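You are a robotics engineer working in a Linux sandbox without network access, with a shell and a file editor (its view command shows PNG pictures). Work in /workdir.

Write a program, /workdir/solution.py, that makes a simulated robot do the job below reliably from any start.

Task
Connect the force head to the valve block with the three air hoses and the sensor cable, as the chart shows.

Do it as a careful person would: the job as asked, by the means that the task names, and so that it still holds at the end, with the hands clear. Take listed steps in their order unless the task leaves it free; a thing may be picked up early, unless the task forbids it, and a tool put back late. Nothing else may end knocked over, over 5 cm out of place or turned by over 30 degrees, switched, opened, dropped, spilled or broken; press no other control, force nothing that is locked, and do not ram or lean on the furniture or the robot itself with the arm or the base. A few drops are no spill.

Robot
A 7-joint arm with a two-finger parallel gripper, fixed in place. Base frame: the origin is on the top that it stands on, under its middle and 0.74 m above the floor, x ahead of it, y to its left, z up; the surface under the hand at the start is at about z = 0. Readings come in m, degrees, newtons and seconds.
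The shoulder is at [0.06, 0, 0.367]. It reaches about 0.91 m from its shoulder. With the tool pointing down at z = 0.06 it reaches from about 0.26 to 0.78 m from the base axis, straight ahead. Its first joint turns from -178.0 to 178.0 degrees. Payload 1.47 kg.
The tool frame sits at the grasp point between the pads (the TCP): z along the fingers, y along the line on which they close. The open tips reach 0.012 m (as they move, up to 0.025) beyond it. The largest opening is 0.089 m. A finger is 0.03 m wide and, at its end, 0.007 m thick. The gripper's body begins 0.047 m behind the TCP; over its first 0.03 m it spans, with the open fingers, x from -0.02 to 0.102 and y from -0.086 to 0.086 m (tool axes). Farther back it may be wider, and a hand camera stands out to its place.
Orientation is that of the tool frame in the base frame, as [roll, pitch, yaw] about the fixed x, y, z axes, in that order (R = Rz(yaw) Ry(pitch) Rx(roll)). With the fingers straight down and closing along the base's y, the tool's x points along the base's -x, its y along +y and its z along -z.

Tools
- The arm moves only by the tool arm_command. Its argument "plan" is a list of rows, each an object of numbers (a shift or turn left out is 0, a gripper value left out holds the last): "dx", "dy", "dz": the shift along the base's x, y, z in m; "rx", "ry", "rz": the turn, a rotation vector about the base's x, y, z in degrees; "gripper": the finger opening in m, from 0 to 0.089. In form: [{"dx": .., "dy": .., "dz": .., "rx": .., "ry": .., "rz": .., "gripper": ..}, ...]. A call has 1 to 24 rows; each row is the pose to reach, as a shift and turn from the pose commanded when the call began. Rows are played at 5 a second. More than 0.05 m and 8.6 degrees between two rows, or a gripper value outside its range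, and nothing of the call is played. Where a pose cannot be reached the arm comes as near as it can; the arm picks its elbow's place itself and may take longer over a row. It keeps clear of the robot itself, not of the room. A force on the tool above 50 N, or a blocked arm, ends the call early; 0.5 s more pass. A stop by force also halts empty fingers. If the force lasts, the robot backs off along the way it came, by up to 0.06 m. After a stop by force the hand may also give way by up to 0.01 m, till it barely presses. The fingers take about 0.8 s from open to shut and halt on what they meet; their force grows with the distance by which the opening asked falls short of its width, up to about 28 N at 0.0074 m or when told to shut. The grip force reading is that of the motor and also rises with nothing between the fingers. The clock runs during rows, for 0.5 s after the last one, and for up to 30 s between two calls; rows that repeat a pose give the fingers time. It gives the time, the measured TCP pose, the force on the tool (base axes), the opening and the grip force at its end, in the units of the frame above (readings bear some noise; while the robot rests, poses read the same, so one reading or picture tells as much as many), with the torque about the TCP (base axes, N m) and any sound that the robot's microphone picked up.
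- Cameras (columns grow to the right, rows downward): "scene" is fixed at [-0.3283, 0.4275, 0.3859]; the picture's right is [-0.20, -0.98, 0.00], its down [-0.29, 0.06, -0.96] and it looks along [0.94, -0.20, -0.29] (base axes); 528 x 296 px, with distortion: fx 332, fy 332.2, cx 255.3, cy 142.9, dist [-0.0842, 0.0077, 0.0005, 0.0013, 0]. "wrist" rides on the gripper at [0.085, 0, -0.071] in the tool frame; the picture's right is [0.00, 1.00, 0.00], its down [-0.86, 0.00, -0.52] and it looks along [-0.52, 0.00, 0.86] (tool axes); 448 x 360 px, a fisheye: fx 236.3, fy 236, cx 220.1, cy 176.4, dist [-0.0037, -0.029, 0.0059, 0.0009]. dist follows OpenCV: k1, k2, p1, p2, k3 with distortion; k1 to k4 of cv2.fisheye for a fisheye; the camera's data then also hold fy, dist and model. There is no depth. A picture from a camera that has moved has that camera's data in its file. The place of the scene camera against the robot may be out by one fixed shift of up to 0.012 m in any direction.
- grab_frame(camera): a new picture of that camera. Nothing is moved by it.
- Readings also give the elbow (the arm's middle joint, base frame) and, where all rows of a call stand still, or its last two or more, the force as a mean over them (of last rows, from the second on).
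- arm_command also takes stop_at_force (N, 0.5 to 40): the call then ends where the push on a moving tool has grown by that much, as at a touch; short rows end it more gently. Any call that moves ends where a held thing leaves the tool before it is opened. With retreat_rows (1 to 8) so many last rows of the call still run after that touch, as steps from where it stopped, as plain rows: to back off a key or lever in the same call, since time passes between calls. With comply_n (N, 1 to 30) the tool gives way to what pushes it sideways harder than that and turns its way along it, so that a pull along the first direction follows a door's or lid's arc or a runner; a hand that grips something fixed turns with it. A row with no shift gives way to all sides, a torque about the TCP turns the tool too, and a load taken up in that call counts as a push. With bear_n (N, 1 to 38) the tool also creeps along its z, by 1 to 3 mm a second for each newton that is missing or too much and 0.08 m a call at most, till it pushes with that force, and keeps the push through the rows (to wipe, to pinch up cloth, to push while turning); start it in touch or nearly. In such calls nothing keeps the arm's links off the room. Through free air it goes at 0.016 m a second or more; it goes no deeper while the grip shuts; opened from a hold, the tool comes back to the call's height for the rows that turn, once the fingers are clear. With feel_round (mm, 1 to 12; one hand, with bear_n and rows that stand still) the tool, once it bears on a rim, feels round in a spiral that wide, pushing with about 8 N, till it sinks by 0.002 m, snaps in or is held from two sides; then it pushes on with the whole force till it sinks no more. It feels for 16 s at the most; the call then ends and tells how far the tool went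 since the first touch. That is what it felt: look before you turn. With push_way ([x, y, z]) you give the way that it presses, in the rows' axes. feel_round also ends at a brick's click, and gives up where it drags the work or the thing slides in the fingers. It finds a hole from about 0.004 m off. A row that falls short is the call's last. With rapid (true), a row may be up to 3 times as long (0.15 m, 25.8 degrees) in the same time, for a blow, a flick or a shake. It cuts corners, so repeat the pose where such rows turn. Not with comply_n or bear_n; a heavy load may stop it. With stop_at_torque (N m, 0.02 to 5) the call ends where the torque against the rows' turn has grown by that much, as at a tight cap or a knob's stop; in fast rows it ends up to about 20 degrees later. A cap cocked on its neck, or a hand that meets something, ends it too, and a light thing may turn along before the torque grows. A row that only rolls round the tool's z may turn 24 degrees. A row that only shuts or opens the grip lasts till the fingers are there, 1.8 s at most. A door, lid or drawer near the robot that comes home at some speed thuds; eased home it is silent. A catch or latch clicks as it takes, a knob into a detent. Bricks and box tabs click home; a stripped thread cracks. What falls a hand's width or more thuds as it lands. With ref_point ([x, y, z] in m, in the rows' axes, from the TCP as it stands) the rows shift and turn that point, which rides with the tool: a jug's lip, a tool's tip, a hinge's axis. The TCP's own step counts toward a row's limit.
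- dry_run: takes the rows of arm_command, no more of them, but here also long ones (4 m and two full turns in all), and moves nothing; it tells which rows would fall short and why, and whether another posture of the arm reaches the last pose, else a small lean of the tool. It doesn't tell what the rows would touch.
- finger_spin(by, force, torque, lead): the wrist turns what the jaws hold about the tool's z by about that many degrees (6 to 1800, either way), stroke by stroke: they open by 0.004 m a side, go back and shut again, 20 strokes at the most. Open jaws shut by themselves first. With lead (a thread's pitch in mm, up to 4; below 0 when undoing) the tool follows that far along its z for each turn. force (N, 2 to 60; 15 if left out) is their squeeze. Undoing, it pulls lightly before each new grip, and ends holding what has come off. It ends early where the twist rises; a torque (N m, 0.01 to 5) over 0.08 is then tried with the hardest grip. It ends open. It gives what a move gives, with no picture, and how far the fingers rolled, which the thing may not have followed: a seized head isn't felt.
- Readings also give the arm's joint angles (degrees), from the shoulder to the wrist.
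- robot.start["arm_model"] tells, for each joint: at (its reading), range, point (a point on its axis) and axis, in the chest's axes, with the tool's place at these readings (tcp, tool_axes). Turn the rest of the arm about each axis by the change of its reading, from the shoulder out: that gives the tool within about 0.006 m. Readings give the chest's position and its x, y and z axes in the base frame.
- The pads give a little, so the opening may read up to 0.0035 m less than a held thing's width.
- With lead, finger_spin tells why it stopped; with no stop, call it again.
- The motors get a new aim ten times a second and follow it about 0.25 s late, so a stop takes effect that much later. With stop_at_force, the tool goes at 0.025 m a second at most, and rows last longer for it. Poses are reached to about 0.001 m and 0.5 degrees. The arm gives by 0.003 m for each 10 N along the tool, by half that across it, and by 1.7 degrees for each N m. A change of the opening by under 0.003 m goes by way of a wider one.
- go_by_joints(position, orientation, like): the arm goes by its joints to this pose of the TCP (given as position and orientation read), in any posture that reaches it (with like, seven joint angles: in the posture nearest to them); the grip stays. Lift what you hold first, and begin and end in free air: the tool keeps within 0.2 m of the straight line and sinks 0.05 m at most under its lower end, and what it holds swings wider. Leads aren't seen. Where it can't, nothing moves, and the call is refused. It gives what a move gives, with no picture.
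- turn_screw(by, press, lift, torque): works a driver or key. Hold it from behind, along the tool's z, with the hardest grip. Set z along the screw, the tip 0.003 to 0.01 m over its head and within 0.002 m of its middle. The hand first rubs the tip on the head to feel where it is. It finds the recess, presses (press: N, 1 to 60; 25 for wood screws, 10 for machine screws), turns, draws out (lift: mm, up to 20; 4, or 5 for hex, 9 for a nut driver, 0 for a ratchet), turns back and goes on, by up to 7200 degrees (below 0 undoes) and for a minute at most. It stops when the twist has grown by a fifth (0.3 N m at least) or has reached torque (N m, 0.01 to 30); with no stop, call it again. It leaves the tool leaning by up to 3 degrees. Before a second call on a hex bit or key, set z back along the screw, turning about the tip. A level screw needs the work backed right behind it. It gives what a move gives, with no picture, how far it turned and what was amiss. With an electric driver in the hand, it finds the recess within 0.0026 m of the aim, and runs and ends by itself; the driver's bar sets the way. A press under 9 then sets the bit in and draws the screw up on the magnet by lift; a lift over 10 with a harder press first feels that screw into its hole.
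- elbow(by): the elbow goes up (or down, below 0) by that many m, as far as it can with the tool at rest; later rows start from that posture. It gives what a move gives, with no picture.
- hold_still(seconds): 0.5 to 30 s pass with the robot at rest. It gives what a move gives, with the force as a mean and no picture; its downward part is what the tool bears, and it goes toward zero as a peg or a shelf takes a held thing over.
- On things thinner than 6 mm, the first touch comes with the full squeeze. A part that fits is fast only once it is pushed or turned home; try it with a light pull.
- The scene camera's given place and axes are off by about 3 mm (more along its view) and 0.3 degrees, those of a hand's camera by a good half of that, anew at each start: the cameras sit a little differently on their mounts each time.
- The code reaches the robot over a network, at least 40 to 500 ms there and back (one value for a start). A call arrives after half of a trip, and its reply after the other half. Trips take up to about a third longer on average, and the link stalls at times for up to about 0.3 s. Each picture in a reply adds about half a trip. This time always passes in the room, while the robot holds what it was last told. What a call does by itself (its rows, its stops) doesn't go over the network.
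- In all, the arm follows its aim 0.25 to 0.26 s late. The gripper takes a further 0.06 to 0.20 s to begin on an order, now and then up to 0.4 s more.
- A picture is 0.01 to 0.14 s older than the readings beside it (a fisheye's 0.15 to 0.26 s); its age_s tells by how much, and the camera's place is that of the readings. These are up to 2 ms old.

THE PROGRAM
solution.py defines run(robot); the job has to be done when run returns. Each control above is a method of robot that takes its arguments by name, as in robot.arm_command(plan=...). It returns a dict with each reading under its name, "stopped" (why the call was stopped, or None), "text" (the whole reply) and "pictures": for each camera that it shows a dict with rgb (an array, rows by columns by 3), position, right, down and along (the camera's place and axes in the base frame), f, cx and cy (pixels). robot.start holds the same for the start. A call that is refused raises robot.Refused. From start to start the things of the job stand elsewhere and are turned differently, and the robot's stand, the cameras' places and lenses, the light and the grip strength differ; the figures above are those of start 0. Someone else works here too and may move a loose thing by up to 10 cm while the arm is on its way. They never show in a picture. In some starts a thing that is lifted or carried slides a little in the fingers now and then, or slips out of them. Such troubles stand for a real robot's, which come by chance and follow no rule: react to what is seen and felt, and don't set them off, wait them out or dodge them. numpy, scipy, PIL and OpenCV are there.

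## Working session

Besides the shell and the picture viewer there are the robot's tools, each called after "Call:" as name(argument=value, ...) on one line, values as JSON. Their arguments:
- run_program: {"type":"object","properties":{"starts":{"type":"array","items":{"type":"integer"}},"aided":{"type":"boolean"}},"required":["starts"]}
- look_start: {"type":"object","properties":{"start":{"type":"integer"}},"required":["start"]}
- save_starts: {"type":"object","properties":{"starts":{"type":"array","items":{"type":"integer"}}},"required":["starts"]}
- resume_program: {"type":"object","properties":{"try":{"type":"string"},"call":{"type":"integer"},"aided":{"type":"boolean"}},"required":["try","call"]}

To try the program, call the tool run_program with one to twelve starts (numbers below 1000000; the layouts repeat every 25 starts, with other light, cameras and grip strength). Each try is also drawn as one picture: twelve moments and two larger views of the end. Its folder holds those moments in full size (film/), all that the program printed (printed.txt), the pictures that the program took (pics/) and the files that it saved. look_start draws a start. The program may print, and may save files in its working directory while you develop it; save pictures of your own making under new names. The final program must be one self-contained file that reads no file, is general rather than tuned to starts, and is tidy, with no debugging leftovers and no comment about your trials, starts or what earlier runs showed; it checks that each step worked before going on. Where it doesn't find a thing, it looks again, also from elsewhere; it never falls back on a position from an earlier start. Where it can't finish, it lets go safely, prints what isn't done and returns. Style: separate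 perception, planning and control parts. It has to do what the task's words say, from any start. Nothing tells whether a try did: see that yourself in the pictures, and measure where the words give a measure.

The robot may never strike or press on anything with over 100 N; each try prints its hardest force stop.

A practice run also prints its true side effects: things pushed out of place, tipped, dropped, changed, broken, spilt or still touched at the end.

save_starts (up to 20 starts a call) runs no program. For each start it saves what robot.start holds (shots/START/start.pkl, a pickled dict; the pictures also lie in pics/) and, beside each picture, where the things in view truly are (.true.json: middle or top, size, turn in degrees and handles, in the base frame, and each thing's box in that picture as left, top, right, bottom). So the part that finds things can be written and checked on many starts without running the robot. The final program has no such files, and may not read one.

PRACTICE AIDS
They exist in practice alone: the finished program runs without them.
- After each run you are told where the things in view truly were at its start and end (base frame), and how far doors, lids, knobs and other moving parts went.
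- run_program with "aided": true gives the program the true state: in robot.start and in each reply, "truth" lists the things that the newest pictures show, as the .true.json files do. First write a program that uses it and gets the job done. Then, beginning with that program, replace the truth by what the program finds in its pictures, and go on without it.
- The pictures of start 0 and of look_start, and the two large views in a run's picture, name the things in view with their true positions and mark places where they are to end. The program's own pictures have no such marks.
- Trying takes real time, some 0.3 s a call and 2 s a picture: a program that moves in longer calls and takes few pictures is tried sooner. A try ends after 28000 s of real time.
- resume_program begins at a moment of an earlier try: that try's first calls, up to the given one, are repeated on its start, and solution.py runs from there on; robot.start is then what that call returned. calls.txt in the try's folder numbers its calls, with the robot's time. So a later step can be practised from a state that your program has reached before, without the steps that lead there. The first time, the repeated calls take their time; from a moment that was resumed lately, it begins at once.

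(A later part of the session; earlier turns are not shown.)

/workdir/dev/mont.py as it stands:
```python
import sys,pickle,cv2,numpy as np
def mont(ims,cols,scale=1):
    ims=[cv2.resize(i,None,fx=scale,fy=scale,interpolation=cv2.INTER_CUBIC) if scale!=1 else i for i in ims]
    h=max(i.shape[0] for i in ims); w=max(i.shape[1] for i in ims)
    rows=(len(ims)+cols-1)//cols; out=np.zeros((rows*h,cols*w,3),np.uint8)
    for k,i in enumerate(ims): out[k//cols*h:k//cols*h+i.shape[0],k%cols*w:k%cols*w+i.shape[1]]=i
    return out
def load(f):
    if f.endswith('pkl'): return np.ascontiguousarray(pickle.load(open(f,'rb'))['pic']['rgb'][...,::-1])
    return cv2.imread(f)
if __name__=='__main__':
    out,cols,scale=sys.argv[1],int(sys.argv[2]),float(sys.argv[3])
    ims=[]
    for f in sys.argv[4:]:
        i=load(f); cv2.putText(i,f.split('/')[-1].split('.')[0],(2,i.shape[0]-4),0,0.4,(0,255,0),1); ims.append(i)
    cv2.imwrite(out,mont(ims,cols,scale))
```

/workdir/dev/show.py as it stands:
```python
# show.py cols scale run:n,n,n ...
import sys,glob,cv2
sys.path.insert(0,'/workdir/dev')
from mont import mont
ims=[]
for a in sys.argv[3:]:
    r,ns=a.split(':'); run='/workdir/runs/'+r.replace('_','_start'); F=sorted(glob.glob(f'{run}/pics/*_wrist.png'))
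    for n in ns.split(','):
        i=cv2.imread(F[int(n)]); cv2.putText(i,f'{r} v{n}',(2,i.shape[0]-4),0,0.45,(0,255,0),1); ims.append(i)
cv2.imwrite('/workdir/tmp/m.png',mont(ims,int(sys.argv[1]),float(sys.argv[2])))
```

Call:
run_program(starts=[600,601,602,603,604,605,606,607,608,609,610,611])

```text
start 600: the program ran to its end; ended at 490 s after 243 calls; force stops 0; side effects: none; picture: runs/031_start600/film.png
truly, at the start (base frame, m): red air hose middle [0.57, 0.325, 0.004]; red coupling middle [0.828, 0.304, 0.007], turned 82.0 degrees; red coupling middle [0.313, 0.345, 0.007], turned 81.0 degrees; blue air hose middle [0.453, 0.208, 0.005]; blue coupling middle [0.705, 0.161, 0.007], turned 84.0 degrees; blue coupling middle [0.206, 0.279, 0.007], turned 75.0 degrees; yellow sensor cable middle [0.565, 0.246, 0.004]; yellow connector middle [0.823, 0.248, 0.007], turned 88.0 degrees; yellow connector middle [0.307, 0.239, 0.008], turned -176.0 degrees; black air hose middle [0.421, 0.212, 0.004]; black coupling middle [0.677, 0.227, 0.007], turned 84.0 degrees; black coupling middle [0.164, 0.195, 0.007], turned 84.0 degrees
truly, at the end (base frame, m): red air hose middle [0.476, 0.242, 0.028]; red coupling middle [0.589, 0.117, 0.055], turned 168.0 degrees; red coupling middle [0.361, 0.117, 0.055], turned 59.0 degrees; blue air hose middle [0.496, 0.215, 0.032]; blue coupling middle [0.673, 0.117, 0.055], turned 22.0 degrees; blue coupling middle [0.319, 0.117, 0.055], turned 63.0 degrees; yellow sensor cable middle [0.471, 0.249, 0.029]; yellow connector middle [0.547, 0.117, 0.055], turned 76.0 degrees; yellow connector middle [0.403, 0.117, 0.055], turned 13.0 degrees; black air hose middle [0.454, 0.216, 0.033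]; black coupling middle [0.631, 0.117, 0.055], turned -30.0 degrees; black coupling middle [0.277, 0.117, 0.055], turned 79.0 degrees
Done: all four leads are connected as the chart shows.

start 601: the program ran to its end; ended at 492 s after 265 calls; force stops 0; side effects: none; picture: runs/031_start601/film.png
truly, at the start (base frame, m): red air hose middle [0.466, 0.37, 0.004]; red coupling middle [0.724, 0.383, 0.007], turned 89.0 degrees; red coupling middle [0.208, 0.358, 0.007], turned 88.0 degrees; blue air hose middle [0.447, 0.301, 0.004]; blue coupling middle [0.705, 0.308, 0.007], turned 88.0 degrees; blue coupling middle [0.189, 0.293, 0.007], turned 87.0 degrees; yellow sensor cable middle [0.558, 0.234, 0.003]; yellow connector middle [0.815, 0.216, 0.007], turned 84.0 degrees; yellow connector middle [0.301, 0.252, 0.007], turned 84.0 degrees; black air hose middle [0.412, 0.183, 0.004]; black coupling middle [0.668, 0.213, 0.007], turned 92.0 degrees; black coupling middle [0.156, 0.153, 0.007], turned 92.0 degrees
truly, at the end (base frame, m): red air hose middle [0.475, 0.242, 0.029]; red coupling middle [0.589, 0.117, 0.055], turned -52.0 degrees; red coupling middle [0.361, 0.117, 0.055], turned 107.0 degrees; blue air hose middle [0.496, 0.218, 0.042]; blue coupling middle [0.673, 0.117, 0.055], turned -66.0 degrees; blue coupling middle [0.319, 0.117, 0.055], turned 58.0 degrees; yellow sensor cable middle [0.477, 0.248, 0.027]; yellow connector middle [0.547, 0.117, 0.055], turned 77.0 degrees; yellow connector middle [0.403, 0.117, 0.055], turned 128.0 degrees; black air hose middle [0.453, 0.216, 0.032]; black coupling middle [0.63, 0.117, 0.055], turned 160.0 degrees; black coupling middle [0.277, 0.117, 0.054],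 turned 67.0 degrees
Trouble with the yellow lead's plug on the far block: a move was stopped: stopped in row 8: the held thing left the tool; the commanded pose is now the measured one.
Done: all four leads are connected as the chart shows.

start 602: the program ran to its end; ended at 1234 s after 605 calls; force stops 2, the hardest at 50 N; side effects: al black hose a on the floor; al black hose b on the floor; picture: runs/031_start602/film.png
truly, at the start (base frame, m): red air hose middle [0.556, 0.331, 0.004]; red coupling middle [0.813, 0.306, 0.007], turned 82.0 degrees; red coupling middle [0.299, 0.352, 0.007], turned 88.0 degrees; blue air hose middle [0.535, 0.322, 0.005]; blue coupling middle [0.791, 0.353, 0.007], turned 104.0 degrees; blue coupling middle [0.279, 0.299, 0.007], turned 83.0 degrees; yellow sensor cable middle [0.406, 0.247, 0.003]; yellow connector middle [0.664, 0.242, 0.007], turned 87.0 degrees; yellow connector middle [0.148, 0.254, 0.007], turned 87.0 degrees; black air hose middle [0.499, 0.191, 0.004]; black coupling middle [0.753, 0.235, 0.007], turned 96.0 degrees; black coupling middle [0.245, 0.147, 0.007], turned 95.0 degrees
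truly, at the end (base frame, m): red air hose middle [0.476, 0.243, 0.032]; red coupling middle [0.589, 0.117, 0.055], turned 158.0 degrees; red coupling middle [0.361, 0.117, 0.055], turned 130.0 degrees; blue air hose middle [0.496, 0.217, 0.04]; blue coupling middle [0.673, 0.117, 0.055], turned 177.0 degrees; blue coupling middle [0.319, 0.117, 0.055], turned 95.0 degrees; yellow sensor cable middle [0.478, 0.248, 0.026]; yellow connector middle [0.547, 0.117, 0.055], turned 115.0 degrees; yellow connector middle [0.403, 0.117, 0.055], turned 117.0 degrees; black air hose middle [0.36, 0.611, -0.734]; black coupling middle [0.303, 0.846, -0.732], turned 177.0 degrees; black coupling middle [0.522, 0.52, -0.731], turned 128.0 degrees
Trouble with the black lead's plug on the near block: the fingers did not close on it alone.
Trouble with the black lead's plug on the near block: the plug did not go into its socket.
Trouble with the black lead's plug on the near block: a move was stopped: stopped in row 5: the force on the tool passed its limit at 50 N (the readings are from after the stop); the commanded pose is now the measured one.
Trouble with the black lead's plug on the near block: the fingers came down on something.
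Trouble with the black lead's plug on the near block: a move was stopped: stopped in row 3: the force on the tool passed its limit at 50 N (the readings are from after the stop); the commanded pose is now the measured one.
Trouble with the black lead's plug on the far block: the plug did not go into its socket.
Trouble with the black lead's plug on the far block: the plug sits badly in the fingers.
Trouble with the blue lead's plug on the far block: a move was stopped: stopped in row 8: the held thing left the tool; the commanded pose is now the measured one.
Not done: the black lead's plug on the near block; the black lead's plug on the far block

start 603: the program ran to its end; ended at 622 s after 289 calls; force stops 0; side effects: none; picture: runs/031_start603/film.png
truly, at the start (base frame, m): red air hose middle [0.41, 0.352, 0.005]; red coupling middle [0.668, 0.355, 0.008], turned 178.0 degrees; red coupling middle [0.152, 0.342, 0.007], turned 87.0 degrees; blue air hose middle [0.516, 0.338, 0.004]; blue coupling middle [0.771, 0.379, 0.007], turned 95.0 degrees; blue coupling middle [0.262, 0.296, 0.007], turned 94.0 degrees; yellow sensor cable middle [0.595, 0.202, 0.003]; yellow connector middle [0.85, 0.239, 0.007], turned 96.0 degrees; yellow connector middle [0.339, 0.166, 0.007], turned 97.0 degrees; black air hose middle [0.564, 0.272, 0.004]; black coupling middle [0.816, 0.325, 0.007], turned 98.0 degrees; black coupling middle [0.311, 0.219, 0.007], turned 98.0 degrees
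truly, at the end (base frame, m): red air hose middle [0.474, 0.244, 0.036]; red coupling middle [0.589, 0.118, 0.055], turned 95.0 degrees; red coupling middle [0.361, 0.117, 0.055], turned 147.0 degrees; blue air hose middle [0.496, 0.22, 0.048]; blue coupling middle [0.673, 0.117, 0.055], turned 179.0 degrees; blue coupling middle [0.32, 0.117, 0.055], turned -142.0 degrees; yellow sensor cable middle [0.476, 0.248, 0.026]; yellow connector middle [0.547, 0.117, 0.055], turned 180.0 degrees; yellow connector middle [0.403, 0.117, 0.055], turned 80.0 degrees; black air hose middle [0.453, 0.218, 0.039]; black coupling middle [0.63, 0.118, 0.055], turned -158.0 degrees; black coupling middle [0.277, 0.117, 0.055], turned 57.0 degrees
Trouble with the red lead's plug on the far block: the plug did not come to lie between the fingers.
Done: all four leads are connected as the chart shows.

start 604: the program ran to its end; ended at 576 s after 286 calls; force stops 0; side effects: none; picture: runs/031_start604/film.png
truly, at the start (base frame, m): red air hose middle [0.415, 0.362, 0.004]; red coupling middle [0.672, 0.353, 0.007], turned 84.0 degrees; red coupling middle [0.157, 0.371, 0.007], turned 84.0 degrees; blue air hose middle [0.567, 0.208, 0.005]; blue coupling middle [0.822, 0.244, 0.007], turned 96.0 degrees; blue coupling middle [0.313, 0.161, 0.008], turned -168.0 degrees; yellow sensor cable middle [0.385, 0.191, 0.003]; yellow connector middle [0.637, 0.135, 0.007], turned 77.0 degrees; yellow connector middle [0.134, 0.247, 0.007], turned 81.0 degrees; black air hose middle [0.489, 0.233, 0.004]; black coupling middle [0.746, 0.255, 0.007], turned 88.0 degrees; black coupling middle [0.232, 0.207, 0.008], turned -173.0 degrees
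truly, at the end (base frame, m): red air hose middle [0.479, 0.244, 0.042]; red coupling middle [0.589, 0.117, 0.055], turned 171.0 degrees; red coupling middle [0.361, 0.117, 0.055], turned 7.0 degrees; blue air hose middle [0.493, 0.216, 0.037]; blue coupling middle [0.672, 0.118, 0.055], turned 2.0 degrees; blue coupling middle [0.319, 0.117, 0.055], turned -3.0 degrees; yellow sensor cable middle [0.475, 0.227, 0.033]; yellow connector middle [0.547, 0.117, 0.055], turned -180.0 degrees; yellow connector middle [0.403, 0.117, 0.055], turned -180.0 degrees; black air hose middle [0.454, 0.218, 0.033]; black coupling middle [0.63, 0.117, 0.055], turned 180.0 degrees; black coupling middle [0.277, 0.117, 0.055], turned 104.0 degrees
Done: all four leads are connected as the chart shows.

start 605: the program ran to its end; ended at 585 s after 258 calls; force stops 0; side effects: none; picture: runs/031_start605/film.png
truly, at the start (base frame, m): red air hose middle [0.381, 0.225, 0.004]; red coupling middle [0.639, 0.233, 0.007], turned 90.0 degrees; red coupling middle [0.123, 0.223, 0.007], turned 84.0 degrees; blue air hose middle [0.562, 0.321, 0.004]; blue coupling middle [0.82, 0.323, 0.007], turned 87.0 degrees; blue coupling middle [0.304, 0.318, 0.007], turned 86.0 degrees; yellow sensor cable middle [0.509, 0.148, 0.003]; yellow connector middle [0.767, 0.134, 0.007], turned 85.0 degrees; yellow connector middle [0.251, 0.162, 0.007], turned 85.0 degrees; black air hose middle [0.592, 0.204, 0.004]; black coupling middle [0.847, 0.236, 0.007], turned 89.0 degrees; black coupling middle [0.336, 0.171, 0.007], turned 90.0 degrees
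truly, at the end (base frame, m): red air hose middle [0.476, 0.241, 0.028]; red coupling middle [0.589, 0.117, 0.055], turned 176.0 degrees; red coupling middle [0.361, 0.117, 0.055], turned 107.0 degrees; blue air hose middle [0.493, 0.219, 0.043]; blue coupling middle [0.672, 0.118, 0.055], turned 118.0 degrees; blue coupling middle [0.319, 0.117, 0.055], turned 104.0 degrees; yellow sensor cable middle [0.482, 0.246, 0.028]; yellow connector middle [0.547, 0.117, 0.055], turned -180.0 degrees; yellow connector middle [0.403, 0.117, 0.055], turned -179.0 degrees; black air hose middle [0.455, 0.218, 0.04]; black coupling middle [0.631, 0.117, 0.055], turned -179.0 degrees; black coupling middle [0.277, 0.117, 0.055], turned 179.0 degrees
Done: all four leads are connected as the chart shows.

start 606: the program ran to its end; ended at 617 s after 275 calls; force stops 0; side effects: none; picture: runs/031_start606/film.png
truly, at the start (base frame, m): red air hose middle [0.441, 0.364, 0.004]; red coupling middle [0.698, 0.344, 0.007], turned 82.0 degrees; red coupling middle [0.184, 0.384, 0.007], turned 81.0 degrees; blue air hose middle [0.465, 0.286, 0.004]; blue coupling middle [0.722, 0.304, 0.007], turned 90.0 degrees; blue coupling middle [0.207, 0.268, 0.007], turned 89.0 degrees; yellow sensor cable middle [0.469, 0.145, 0.003]; yellow connector middle [0.726, 0.129, 0.007], turned 85.0 degrees; yellow connector middle [0.211, 0.162, 0.007], turned 85.0 degrees; black air hose middle [0.567, 0.241, 0.004]; black coupling middle [0.821, 0.28, 0.007], turned 95.0 degrees; black coupling middle [0.311, 0.201, 0.007], turned 94.0 degrees
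truly, at the end (base frame, m): red air hose middle [0.475, 0.243, 0.033]; red coupling middle [0.589, 0.117, 0.055], turned 158.0 degrees; red coupling middle [0.361, 0.117, 0.055], turned 39.0 degrees; blue air hose middle [0.493, 0.211, 0.056]; blue coupling middle [0.673, 0.117, 0.055], turned 2.0 degrees; blue coupling middle [0.319, 0.117, 0.054], turned 41.0 degrees; yellow sensor cable middle [0.48, 0.247, 0.03]; yellow connector middle [0.547, 0.117, 0.055], turned -180.0 degrees; yellow connector middle [0.403, 0.117, 0.055], turned -180.0 degrees; black air hose middle [0.453, 0.216, 0.039]; black coupling middle [0.631, 0.117, 0.055], turned 174.0 degrees; black coupling middle [0.277, 0.117, 0.055], turned 180.0 degrees
Done: all four leads are connected as the chart shows.

start 607: the program ran to its end; ended at 696 s after 319 calls; force stops 0; side effects: none; picture: runs/031_start607/film.png
truly, at the start (base frame, m): red air hose middle [0.547, 0.315, 0.004]; red coupling middle [0.804, 0.286, 0.007], turned 80.0 degrees; red coupling middle [0.291, 0.345, 0.007], turned 79.0 degrees; blue air hose middle [0.541, 0.2, 0.005]; blue coupling middle [0.797, 0.217, 0.007], turned 85.0 degrees; blue coupling middle [0.287, 0.158, 0.008], turned -167.0 degrees; yellow sensor cable middle [0.384, 0.197, 0.003]; yellow connector middle [0.635, 0.153, 0.007], turned 94.0 degrees; yellow connector middle [0.133, 0.247, 0.007], turned 83.0 degrees; black air hose middle [0.458, 0.243, 0.004]; black coupling middle [0.715, 0.23, 0.007], turned 83.0 degrees; black coupling middle [0.201, 0.264, 0.007], turned 79.0 degrees
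truly, at the end (base frame, m): red air hose middle [0.479, 0.241, 0.031]; red coupling middle [0.589, 0.117, 0.055], turned -2.0 degrees; red coupling middle [0.361, 0.117, 0.055], turned 0.0 degrees; blue air hose middle [0.497, 0.217, 0.034]; blue coupling middle [0.673, 0.117, 0.055], turned -179.0 degrees; blue coupling middle [0.32, 0.117, 0.055], turned 178.0 degrees; yellow sensor cable middle [0.464, 0.249, 0.028]; yellow connector middle [0.547, 0.117, 0.055], turned -163.0 degrees; yellow connector middle [0.403, 0.117, 0.055], turned 130.0 degrees; black air hose middle [0.454, 0.217, 0.032]; black coupling middle [0.63, 0.117, 0.055], turned 36.0 degrees; black coupling middle [0.277, 0.117, 0.055], turned 111.0 degrees
Trouble with the red lead's plug on the near block: a move was stopped: stopped in row 9: the held thing left the tool; the commanded pose is now the measured one.
Done: all four leads are connected as the chart shows.

start 608: the program ran to its end; ended at 1014 s after 457 calls; force stops 0; side effects: none; picture: runs/031_start608/film.png
truly, at the start (base frame, m): red air hose middle [0.365, 0.435, 0.004]; red coupling middle [0.571, 0.59, 0.007], turned 123.0 degrees; red coupling middle [0.159, 0.28, 0.007], turned 123.0 degrees; blue air hose middle [0.399, 0.383, 0.004]; blue coupling middle [0.613, 0.527, 0.008], turned 42.0 degrees; blue coupling middle [0.187, 0.236, 0.007], turned 115.0 degrees; yellow sensor cable middle [0.415, 0.263, 0.003]; yellow connector middle [0.552, 0.481, 0.013], turned 106.0 degrees; yellow connector middle [0.28, 0.043, 0.007], turned 146.0 degrees; black air hose middle [0.45, 0.296, 0.005]; black coupling middle [0.635, 0.476, 0.007], turned 124.0 degrees; black coupling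 middle [0.267, 0.115, 0.007], turned 140.0 degrees
truly, at the end (base frame, m): red air hose middle [0.377, 0.292, 0.024]; red coupling middle [0.545, 0.289, 0.055], turned -114.0 degrees; red coupling middle [0.385, 0.126, 0.054], turned 127.0 degrees; blue air hose middle [0.407, 0.288, 0.039]; blue coupling middle [0.605, 0.346, 0.055], turned -121.0 degrees; blue coupling middle [0.355, 0.097, 0.055], turned 134.0 degrees; yellow sensor cable middle [0.392, 0.31, 0.035]; yellow connector middle [0.516, 0.257, 0.056], turned 45.0 degrees; yellow connector middle [0.413, 0.157, 0.055], turned 45.0 degrees; black air hose middle [0.387, 0.269, 0.047]; black coupling middle [0.575, 0.317, 0.054], turned 154.0 degrees; black coupling middle [0.326, 0.067, 0.055], turned -21.0 degrees
Trouble with the black lead's plug on the near block: the fingers came down on something.
Trouble with the yellow lead's plug on the far block: it cannot be taken where it was seen.
Trouble with the yellow lead's plug on the far block: the fingers came down on something.
Trouble with the yellow lead's plug on the far block: the fingers came down on something.
Trouble with the yellow lead's plug on the far block: the hose caught on something.
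Trouble with the yellow lead's plug on the far block: the hose caught on something.
Done: all four leads are connected as the chart shows.

start 609: the program ran to its end; ended at 492 s after 259 calls; force stops 0; side effects: none; picture: runs/031_start609/film.png
truly, at the start (base frame, m): red air hose middle [0.544, 0.314, 0.004]; red coupling middle [0.801, 0.295, 0.007], turned 82.0 degrees; red coupling middle [0.288, 0.346, 0.007], turned 76.0 degrees; blue air hose middle [0.474, 0.328, 0.005]; blue coupling middle [0.731, 0.339, 0.007], turned 81.0 degrees; blue coupling middle [0.216, 0.312, 0.007], turned 82.0 degrees; yellow sensor cable middle [0.577, 0.189, 0.003]; yellow connector middle [0.831, 0.233, 0.007], turned 98.0 degrees; yellow connector middle [0.323, 0.146, 0.007], turned 98.0 degrees; black air hose middle [0.419, 0.2, 0.004]; black coupling middle [0.677, 0.217, 0.007], turned 89.0 degrees; black coupling middle [0.162, 0.183, 0.007], turned 89.0 degrees
truly, at the end (base frame, m): red air hose middle [0.477, 0.243, 0.035]; red coupling middle [0.589, 0.118, 0.055], turned 179.0 degrees; red coupling middle [0.361, 0.117, 0.055], turned 51.0 degrees; blue air hose middle [0.493, 0.218, 0.043]; blue coupling middle [0.672, 0.118, 0.055], turned 99.0 degrees; blue coupling middle [0.319, 0.117, 0.055], turned 92.0 degrees; yellow sensor cable middle [0.478, 0.248, 0.027]; yellow connector middle [0.547, 0.117, 0.055], turned 180.0 degrees; yellow connector middle [0.403, 0.117, 0.055], turned -128.0 degrees; black air hose middle [0.454, 0.216, 0.032]; black coupling middle [0.631, 0.117, 0.055], turned -179.0 degrees; black coupling middle [0.277, 0.117, 0.055], turned 95.0 degrees
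Done: all four leads are connected as the chart shows.

start 610: the program ran to its end; ended at 692 s after 329 calls; force stops 0; side effects: none; picture: runs/031_start610/film.png
truly, at the start (base frame, m): red air hose middle [0.557, 0.308, 0.004]; red coupling middle [0.3, 0.292, 0.007], turned 89.0 degrees; blue air hose middle [0.382, 0.239, 0.004]; blue coupling middle [0.639, 0.228, 0.008], turned 174.0 degrees; blue coupling middle [0.124, 0.239, 0.007], turned 85.0 degrees; yellow sensor cable middle [0.552, 0.228, 0.003]; yellow connector middle [0.804, 0.284, 0.007], turned 97.0 degrees; yellow connector middle [0.3, 0.174, 0.007], turned 95.0 degrees; black air hose middle [0.415, 0.131, 0.004]; black coupling middle [0.672, 0.152, 0.007], turned 90.0 degrees; black coupling middle [0.157, 0.11, 0.007], turned 90.0 degrees
truly, at the end (base frame, m): red air hose middle [0.476, 0.245, 0.04]; red coupling middle [0.589, 0.117, 0.055], turned 50.0 degrees; red coupling middle [0.361, 0.117, 0.055], turned 82.0 degrees; blue air hose middle [0.501, 0.22, 0.041]; blue coupling middle [0.672, 0.117, 0.055], turned -179.0 degrees; blue coupling middle [0.319, 0.117, 0.055], turned 177.0 degrees; yellow sensor cable middle [0.49, 0.237, 0.03]; yellow connector middle [0.547, 0.117, 0.055], turned -179.0 degrees; yellow connector middle [0.403, 0.117, 0.055], turned 36.0 degrees; black air hose middle [0.454, 0.218, 0.038]; black coupling middle [0.631, 0.117, 0.055], turned -179.0 degrees; black coupling middle [0.277, 0.117, 0.055], turned 180.0 degrees
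Done: all four leads are connected as the chart shows.

start 611: the program ran to its end; ended at 678 s after 335 calls; force stops 0; side effects: none; picture: runs/031_start611/film.png
truly, at the start (base frame, m): red air hose middle [0.457, 0.361, 0.005]; red coupling middle [0.626, 0.556, 0.007], turned 132.0 degrees; red coupling middle [0.277, 0.178, 0.007], turned -21.0 degrees; blue air hose middle [0.42, 0.363, 0.004]; blue coupling middle [0.639, 0.499, 0.007], turned 121.0 degrees; blue coupling middle [0.207, 0.219, 0.007], turned 127.0 degrees; yellow sensor cable middle [0.546, 0.305, 0.003]; yellow connector middle [0.729, 0.488, 0.007], turned 133.0 degrees; yellow connector middle [0.364, 0.124, 0.007], turned 133.0 degrees; black air hose middle [0.41, 0.266, 0.006]; black coupling middle [0.54, 0.487, 0.009], turned -115.0 degrees; black coupling middle [0.256, 0.059, 0.007], turned 137.0 degrees
truly, at the end (base frame, m): red air hose middle [0.378, 0.297, 0.033]; red coupling middle [0.546, 0.287, 0.055], turned 44.0 degrees; red coupling middle [0.384, 0.126, 0.055], turned 45.0 degrees; blue air hose middle [0.409, 0.293, 0.037]; blue coupling middle [0.605, 0.346, 0.055], turned -43.0 degrees; blue coupling middle [0.355, 0.097, 0.055], turned 108.0 degrees; yellow sensor cable middle [0.384, 0.306, 0.025]; yellow connector middle [0.516, 0.258, 0.055], turned -134.0 degrees; yellow connector middle [0.414, 0.156, 0.055], turned 89.0 degrees; black air hose middle [0.379, 0.263, 0.038]; black coupling middle [0.575, 0.317, 0.055], turned -135.0 degrees; black coupling middle [0.325, 0.067, 0.055], turned -136.0 degrees
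Trouble with the red lead's plug on the near block: the fingers came down on something.
Done: all four leads are connected as the chart shows.
```

```bash
cd /workdir; grep -v option runs/031_start602/log.txt | grep -v sits | cut -c1-170 | sed -n 1,110p
```

```text
t37 v10 plan yellow -1 G(0.198 0.253 t0 h-181 st0.077 f-181 r0) G(0.266 0.250 t0 h-181 st0.077 f-181 r0)
t44 v11 seen G(0.198 0.254 t0 h-181 st0.077 f-181 r0) 1.46 [45.90 -13.30 17.90 165.10 8.60 27.80 56.90]
t49 v11 down 0.50 0.0000 [-0.50 -0.10 0.20]
t52 v11 grip [0.20 0.25 0.0265] 0.0043
t61 v11 carried True False 0.266 0.250 0.045 h-181 [0.20 0.10 -0.40] 0.0043 False
t71 v12 plan black -1 G(0.455 0.180 t0 h-170 st0.237 f-170 r0) G(0.485 0.198 t0 h-185 st0.237 f-185 r0)
t77 v13 seen G(0.455 0.181 t0 h-168 st0.237 f-168 r0) 2.42 [36.70 11.40 -12.30 136.20 4.80 32.90 11.00]
t83 v13 down 0.30 0.0000 [0.20 0.10 0.0000]
t85 v13 grip [0.46 0.18 0.0253] 0.0057
t96 v13 carried True False 0.485 0.198 0.045 h-185 [0.40 1.30 -0.40] 0.0057 False
t105 v14 plan yellow -1 G(0.210 0.244 t0 h-162 st0.035 f-162 r0) None
t111 v15 seen G(0.210 0.244 t0 h-163 st0.035 f-163 r0) 0.0000 [47.70 -13.80 12.10 165.90 6.00 28.00 36.00]
t116 v15 down 0.1000 0.0000 [-0.30 0.50 0.40]
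t118 v16 astride 0.63 0 0.58
t121 v16 grip [0.21 0.24 0.0253] 0.0149
t126 v17 held [0.0304 0.89 -1.07] 0 0.46 0.56 0.0149 [19.50 17.40 5.00 147.20 -6.10 15.50 -59.80]
t131 v17 short 1.56 -1.00 0.0149
t131 v17 out 18.29
t136 v17 felt 10.47 [0.44 -10.47 -0.96]
t138 v17 pushed 0.0143 True [0.55 -14.34 -1.01] -1.30
t147 v18 plan red -1 G(0.309 0.351 t0 h-182 st0.035 f-182 r0) None
t153 v19 seen G(0.308 0.352 t0 h-183 st0.035 f-183 r0) 0.0000 [52.90 10.70 1.80 137.30 -0.80 31.80 57.80]
t159 v19 down 0.30 0.0000 [0.60 0.0000 0.80]
t162 v20 astride 1.87 0 0.49
t164 v20 grip [0.31 0.35 0.0263] 0.0148
t169 v21 held [-0.62 0.53 -0.65] 0 -0.57 0.52 0.0148 [22.90 13.70 4.70 154.90 -5.90 11.60 -56.70]
t174 v21 short 2.10 0.30 0.0148
t175 v21 out 19.12
t179 v21 felt 10.13 [-0.20 -10.13 0.30]
t182 v21 pushed 0.0140 True [0.0632 -13.97 -0.12] -0.20
t190 v22 plan blue -1 G(0.285 0.300 t0 h-176 st0.035 f-176 r0) None
t196 v23 seen G(0.284 0.300 t0 h-177 st0.035 f-177 r0) 0.0000 [44.00 2.40 9.00 148.70 -0.60 28.70 49.70]
t202 v23 down 0.30 0.0000 [-0.10 0.50 1.10]
t204 v24 astride 1.57 0 0.56
t207 v24 grip [0.28 0.30 0.0261] 0.0150
t212 v25 held [-0.62 0.65 -0.55] 0 -0.43 0.61 0.0150 [29.40 9.80 2.40 161.70 -2.20 8.40 -55.90]
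t217 v25 short 1.80 -0.20 0.0150
t218 v25 out 19.19
t222 v25 felt 10.47 [-0.36 -10.47 0.0479]
t224 v25 pushed 0.0141 True [-0.0800 -14.11 -0.25] -1.00
t233 v26 plan black -1 G(0.445 0.198 t0 h-179 st0.197 f-179 r0) G(0.456 0.203 t0 h-209 st0.197 f-209 r0)
t240 v27 seen G(0.445 0.199 t0 h-181 st0.197 f-181 r0) 2.18 [38.20 11.50 -10.60 136.30 3.70 32.70 23.20]
t246 v27 down 0.20 0.0000 [-0.10 -0.20 -0.20]
t248 v27 grip [0.45 0.20 0.0263] 0.0052
t268 v27 carried True False 0.456 0.203 0.045 h-209 [-0.60 -0.70 -1.20] 0.0052 True
t278 v28 plan black -1 G(0.432 0.199 t0 h-243 st0.157 f-243 r0) G(0.451 0.206 t0 h-198 st0.157 f-198 r0)
t286 v29 seen G(0.434 0.194 t0 h-247 st0.162 f-247 r0) 2.06 [43.80 9.90 -15.50 138.70 5.50 32.00 87.30]
t292 v29 down 0.30 0.0000 [0.0000 -0.60 0.60]
t295 v29 grip [0.43 0.19 0.0264] 0.0055
t312 v29 carried True False 0.451 0.206 0.045 h-198 [0.40 -0.80 0.50] 0.0055 True
t321 v30 plan black -1 G(0.375 0.292 t0 h-246 st0.035 f-246 r0) None
t329 v31 seen G(0.373 0.295 t0 h-248 st0.035 f-248 r0) 0.0000 [51.70 10.70 -8.60 137.00 2.70 32.60 106.70]
t335 v31 down 0.30 0.0000 [-0.50 -0.50 0.70]
t337 v32 astride -16.86 0 0.77
t340 v33 astride -17.73 0 0.61
t343 v34 astride 1.90 0 0.25
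t346 v34 grip [0.38 0.26 0.0252] 0.0049
t346 v34 !! Trouble with the black lead's plug on the near block: the fingers did not close on it alone.
t355 v35 plan black -1 G(0.377 0.291 t0 h-247 st0.035 f-247 r0) None
t362 v36 seen G(0.375 0.294 t0 h-250 st0.035 f-250 r0) 0.0000 [53.10 11.00 -10.40 137.10 4.00 32.20 106.70]
t368 v36 down 0.1000 0.0000 [0.90 -0.50 0.60]
t370 v37 astride -15.64 0 0.75
t373 v38 astride -0.92 0 0.44
t375 v38 grip [0.38 0.28 0.0262] 0.0156
t383 v39 held [-0.0738 -8.71 8.57] 0 -1.53 0.56 0.0156 [35.30 5.90 1.50 168.40 -0.20 5.30 -53.20]
t386 v39 short -5.21 0.0994 0.0156
t387 v39 out 33.02
t390 v39 felt 1.52 [0.18 -1.52 0.61]
t395 v39 felt 16.58 [0.82 -16.58 -1.72]
t398 v39 pushed 0.0287 False [2.60 -28.69 -0.21] -1.10
t400 v39 note in socket False [0.10 -0.60 -0.30]
t400 v39 !! Trouble with the black lead's plug on the near block: the plug did not go into its socket.
t424 v40 plan black -1 G(0.360 0.312 t0 h-264 st0.035 f-264 r0) None
t433 v41 seen G(0.357 0.317 t0 h-273 st0.035 f-273 r0) 0.0000 [44.90 11.20 1.20 136.10 -0.50 32.80 130.90]
t439 v41 down 0.40 0.0000 [0.0000 0.0000 0.10]
t441 v42 astride -0.62 0 0.62
t443 v42 grip [0.36 0.32 0.0253] 0.0154
t451 v43 held [0.31 -7.45 7.54] 0 -1.07 0.53 0.0153 [27.50 6.70 6.30 168.00 -9.80 5.10 -46.60]
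t458 v43 short 12.34 0.40 0.0150
t459 v43 out 14.70
t461 v43 !! Trouble with the black lead's plug on the near block: a move was stopped: stopped in row 5: the force on the tool passed its limit at 50 N (the readings are f
t486 v44 plan black -1 G(0.353 0.267 t0 h-272 st0.077 f-272 r0) G(0.309 0.237 t0 h-197 st0.077 f-197 r0)
t495 v45 seen G(0.359 0.264 t0 h-233 st0.077 f-233 r0) 1.46 [38.40 5.60 3.90 144.20 -0.40 30.20 134.30]
t498 v46 seen G(0.347 0.254 t0 h-230 st0.077 f-230 r0) 1.46 [34.90 6.10 6.30 143.60 -1.50 30.30 95.90]
t501 v47 seen G(0.346 0.255 t0 h-225 st0.077 f-225 r0) 1.46 [34.70 3.80 6.70 146.60 -1.10 29.60 92.50]
t507 v47 down 5.80 0.0000 [-0.60 -0.80 2.60]
t507 v47 !! Trouble with the black lead's plug on the near block: the fingers came down on something.
t515 v48 plan black -1 G(0.352 0.317 t0 h-272 st0.035 f-272 r0) None
t523 v49 seen G(0.349 0.321 t0 h-278 st0.035 f-278 r0) 0.0000 [45.40 10.80 1.80 136.70 -0.40 32.90 139.20]
t530 v49 down 0.60 0.0000 [-0.30 0.10 0.80]
t532 v50 astride -2.29 0 0.64
t534 v50 grip [0.35 0.32 0.0256] 0.0161
t542 v51 held [0.0988 -7.27 7.18] 0 -0.85 0.56 0.0157 [27.40 6.50 6.80 167.50 -8.70 6.50 -47.00]
t549 v51 short 10.17 -1.10 0.0157
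t550 v51 out 15.20
t553 v51 felt -0.0160 [0.14 0.0161 0.17]
t556 v51 felt -0.96 [0.93 0.97 -1.31]
t558 v51 felt 0.13 [0.0201 -0.13 2.80]
t561 v51 felt -0.0827 [-2.94 0.0795 -1.02]
t564 v51 felt -0.0248 [-2.86 0.0217 0.61]
t567 v51 felt -0.29 [2.78 0.29 -0.77]
t570 v51 felt -0.12 [2.11 0.12 2.01]
t572 v51 !! Trouble with the black lead's plug on the near block: a move was stopped: stopped in row 3: the force on the tool passed its limit at 50 N (the readings are f
t598 v52 plan black 1 G(0.706 0.256 t0 h-154 st0.077 f26 r0) G(0.444 0.197 t0 h-169 st0.077 f11 r0)
t604 v53 seen G(0.705 0.257 t0 h-156 st0.077 f24 r0) 1.56 [26.90 58.40 -9.50 58.00 8.60 64.10 -8.00]
t610 v53 down 0.40 0.0000 [-0.20 -0.10 0.40]
t612 v53 grip [0.71 0.26 0.0261] 0.0054
t630 v53 carried True False 0.444 0.197 0.045 h-169 [0.90 -0.20 0.30] 0.0054 False
t639 v54 plan black 1 G(0.489 0.201 t0 h13 st0.035 f13 r0) None
t645 v55 seen G(0.493 0.205 t0 h5 st0.035 f5 r0) 0.0000 [9.30 17.80 15.70 127.50 -8.50 35.50 -161.20]
```

```bash
cd /workdir && python dev/show.py 4 1.0 031_602:26,28,30,31,32,33,37,38,39,41,42,43; grep -v option runs/031_start602/log.txt | grep -v sits | cut -c1-150 | sed -n 111,150p
```

```text
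t652 v55 down 0.30 0.0000 [0.10 -0.30 0.70]
t654 v56 astride -3.97 0 0.72
t657 v56 grip [0.49 0.21 0.0262] 0.0158
t662 v57 held [0.22 -7.13 7.31] 0 1.57 0.59 0.0158 [21.60 44.70 -6.20 96.70 6.50 38.80 -78.20]
t668 v57 short 3.98 -1.50 0.0158
t669 v57 out 23.93
t672 v57 felt 0.0192 [-0.15 -0.0195 0.30]
t676 v57 felt -0.0163 [-0.57 0.0155 -1.83]
t680 v57 felt -0.0163 [-0.54 0.0156 3.27]
t683 v57 felt 0.0384 [-2.86 -0.0424 -0.66]
t687 v57 felt -0.12 [-2.80 0.12 2.97]
t690 v57 felt 0.0037 [2.03 -0.0009 -0.67]
t694 v57 felt 0.0009 [1.58 0.0014 2.03]
t697 v57 felt -0.0050 [-3.12 0.0006 -2.96]
t701 v57 felt 0.0636 [-2.54 -0.0671 3.20]
t705 v57 felt 0.13 [2.26 -0.13 -2.03]
t708 v57 felt 0.15 [1.73 -0.15 5.24]
t712 v57 felt 0.0695 [0.32 -0.0690 -4.40]
t716 v57 felt -0.10 [-1.17 0.10 5.93]
t719 v57 felt 0.0782 [-3.21 -0.0827 -6.03]
t723 v57 felt -0.0039 [-2.99 -0.0003 7.44]
t727 v57 felt 0.0004 [1.56 0.0018 -5.37]
t730 v57 felt 0.0992 [1.21 -0.0975 7.53]
t734 v57 felt 0.0313 [-0.49 -0.0319 -6.23]
t738 v57 felt 0.27 [0.13 -0.27 7.80]
t738 v57 !! Trouble with the black lead's plug on the far block: the plug did not go into its socket.
t758 v58 plan black 1 G(0.482 0.295 t0 h-64 st0.035 f-64 r30) None
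t763 v59 seen G(0.489 0.296 t0 h-73 st0.035 f-73 r30) 0.33 [21.30 23.20 14.30 118.50 -10.00 39.10 -73.90]
t766 v60 seen G(0.488 0.295 t0 h-71 st0.035 f-71 r30) 0.33 [22.90 24.20 12.40 117.00 -9.10 39.50 -65.10]
t773 v60 down 0.40 0.0000 [-0.10 0.80 0.50]
t778 v61 astride -7.35 0 0.82
t780 v62 astride -6.56 0 0.82
t783 v62 grip [0.48 0.31 0.0276] 0.0146
t788 v63 held [-0.61 2.32 -2.30] 0 0.54 0.79 0.0146 [9.90 44.50 6.90 96.90 -7.50 39.10 -69.40]
t795 v63 short 11.55 -1.00 0.0146
t796 v63 out 6.56
t827 v66 plan yellow 1 G(0.737 0.314 t20 h-13 st0.035 f-13 r30) None
t834 v67 seen G(0.737 0.314 t20 h-14 st0.035 f-14 r30) 0.53 [29.00 56.20 -0.70 66.40 -18.30 44.00 -126.60]
t840 v67 down 0.28 20.00 [0.70 0.70 -0.90]
t844 v68 astride -0.94 0 0.43
```

View /workdir/tmp/m.png

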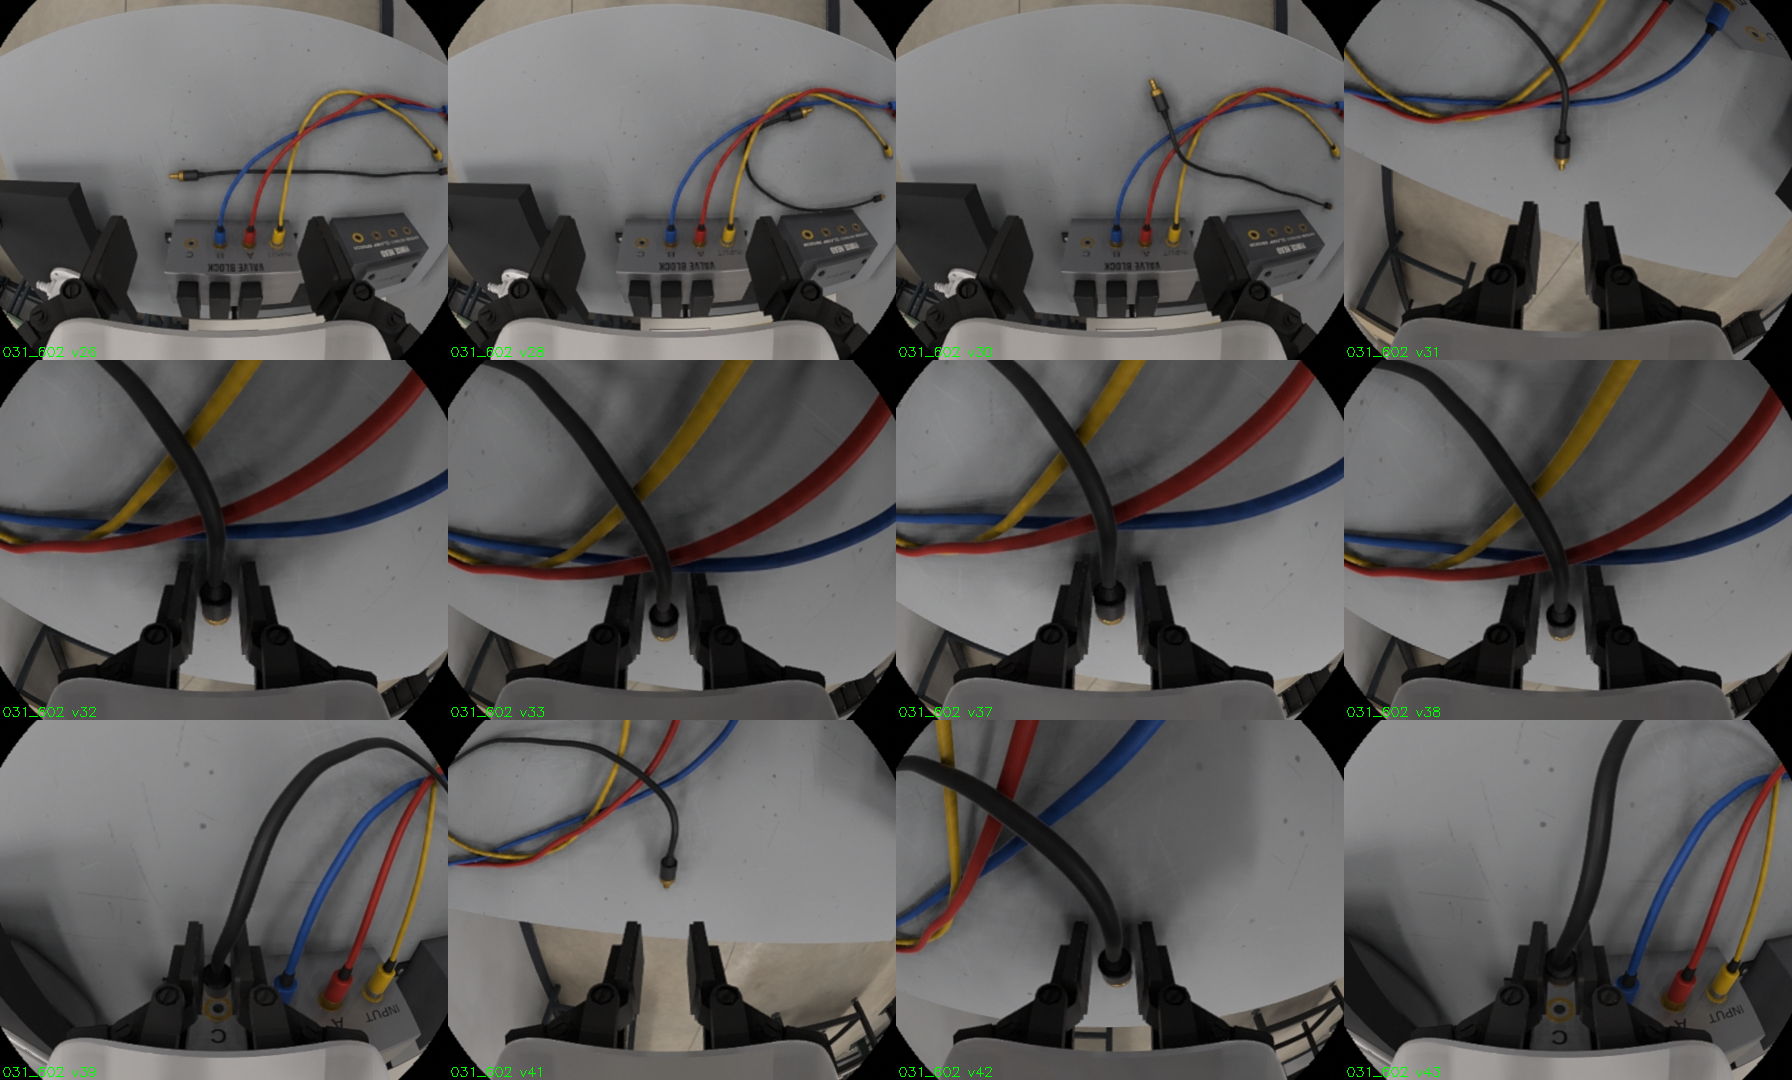

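```bash
cd /workdir && grep -E " v(10|12|14|18|22) " runs/031_start602/log.txt | grep -E "option|plan" | cut -c1-230; grep -v option runs/031_start602/log.txt | grep -E "plan|!!" | cut -c1-150 | sed -n '18,40p'; python dev/show.py 4 1.0 031_602:10,12,14,18,52,54,58,64,65,66,70,74
```

```text
t37 v10    option yellow 0.52 0.0000 [0.0000 0.0000 0.45] Plug([0.15 0.25 0.0075] h-179.8 s0.43) G(0.198 0.253 t0 h-181 st0.077 f-181 r0) G(0.266 0.250 t0 h-181 st0.077 f-181 r0)
t37 v10    option red 3.04 0.0000 [1.50 0.0000 1.50] Plug([0.30 0.35 0.0075] h177.9 s0.58) G(0.309 0.352 t0 h-182 st0.035 f-182 r0) None
t37 v10    option blue 3.37 0.0000 [1.50 0.45 1.50] Plug([0.28 0.30 0.0075] h179.4 s0.64) G(0.288 0.300 t0 h-181 st0.035 f-181 r0) None
t37 v10    option black 1.08 0.0000 [0.45 0.14 0.30] Plug([0.25 0.15 0.0075] h-170.7 s0.46) G(0.455 0.181 t0 h-170 st0.237 f-170 r0) G(0.440 0.199 t0 h-185 st0.237 f-185 r0)
t37 v10 plan yellow -1 G(0.198 0.253 t0 h-181 st0.077 f-181 r0) G(0.266 0.250 t0 h-181 st0.077 f-181 r0)
t71 v12    option yellow 1.07 0.0000 [0.0000 0.0000 1.50] Plug([0.21 0.24 0.0075] h-165.9 s0.47) G(0.215 0.244 t0 h-166 st0.035 f-166 r0) None
t71 v12    option red 1.99 0.0000 [0.45 0.0000 1.50] Plug([0.30 0.35 0.0075] h177.3 s0.57) G(0.309 0.352 t0 h-183 st0.035 f-183 r0) None
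t71 v12    option blue 2.35 0.0000 [0.45 0.45 1.50] Plug([0.28 0.30 0.0075] h179.1 s0.62) G(0.288 0.300 t0 h-181 st0.035 f-181 r0) None
t71 v12    option black 0.77 0.0000 [0.14 0.14 0.30] Plug([0.25 0.15 0.0075] h-170.6 s0.45) G(0.455 0.180 t0 h-170 st0.237 f-170 r0) G(0.485 0.198 t0 h-185 st0.237 f-185 r0)
t71 v12 plan black -1 G(0.455 0.180 t0 h-170 st0.237 f-170 r0) G(0.485 0.198 t0 h-185 st0.237 f-185 r0)
t105 v14    option yellow 0.0720 0.0000 [0.0000 0.0000 0.0000] Plug([0.20 0.24 0.0075] h-161.9 s0.46) G(0.210 0.244 t0 h-162 st0.035 f-162 r0) None
t105 v14    option red 0.49 0.0000 [0.45 0.0000 0.0000] Plug([0.30 0.35 0.0075] h177.2 s0.58) G(0.309 0.352 t0 h-183 st0.035 f-183 r0) None
t105 v14    option blue 1.86 0.0000 [0.45 0.45 1.00] Plug([0.28 0.30 0.0075] h179.1 s0.63) G(0.288 0.300 t0 h-181 st0.035 f-181 r0) None
t105 v14    option black 1.60 0.0000 [0.45 0.45 1.00] Plug([0.27 0.19 0.0075] h-175.6 s0.67) G(0.283 0.193 t0 h-176 st0.035 f-176 r0) None
t105 v14 plan yellow -1 G(0.210 0.244 t0 h-162 st0.035 f-162 r0) None
t147 v18    option red 0.0446 0.0000 [0.0000 0.0000] Plug([0.30 0.35 0.0075] h177.6 s0.60) G(0.309 0.351 t0 h-182 st0.035 f-182 r0) None
t147 v18    option blue 2.08 0.0000 [0.45 1.60] Plug([0.28 0.30 0.0075] h-179.1 s0.63) G(0.288 0.300 t0 h-179 st0.035 f-179 r0) None
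t147 v18    option black 1.85 0.20 [0.45 1.00] Plug([0.27 0.19 0.0075] h-175.9 s0.68) G(0.282 0.193 t0 h-176 st0.035 f-176 r-8) None
t147 v18 plan red -1 G(0.309 0.351 t0 h-182 st0.035 f-182 r0) None
t190 v22    option blue 1.09 0.0000 [1.00] Plug([0.28 0.30 0.0075] h-176.5 s0.64) G(0.285 0.300 t0 h-176 st0.035 f-176 r0) None
t190 v22    option black 1.36 0.16 [1.00] Plug([0.27 0.19 0.0075] h-175.9 s0.68) G(0.283 0.193 t0 h-176 st0.035 f-176 r0) None
t190 v22 plan blue -1 G(0.285 0.300 t0 h-176 st0.035 f-176 r0) None
t598 v52 plan black 1 G(0.706 0.256 t0 h-154 st0.077 f26 r0) G(0.444 0.197 t0 h-169 st0.077 f11 r0)
t639 v54 plan black 1 G(0.489 0.201 t0 h13 st0.035 f13 r0) None
t738 v57 !! Trouble with the black lead's plug on the far block: the plug did not go into its socket.
t758 v58 plan black 1 G(0.482 0.295 t0 h-64 st0.035 f-64 r30) None
t796 v63 !! Trouble with the black lead's plug on the far block: the plug sits badly in the fingers.
t827 v66 plan yellow 1 G(0.737 0.314 t20 h-13 st0.035 f-13 r30) None
t883 v72 plan blue 1 G(0.680 0.358 t20 h3 st0.035 f3 r60) None
t906 v74 !! Trouble with the blue lead's plug on the far block: a move was stopped: stopped in row 8: the held thing left the tool; the commanded pose
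t921 v77 plan red 1 G(0.678 0.343 t14 h-20 st0.035 f-20 r50) None
t978 v83 plan blue 1 G(0.684 0.394 t14 h21 st0.035 f21 r0) None
t1234 v137 !! Not done: the black lead's plug on the near block; the black lead's plug on the far block
```

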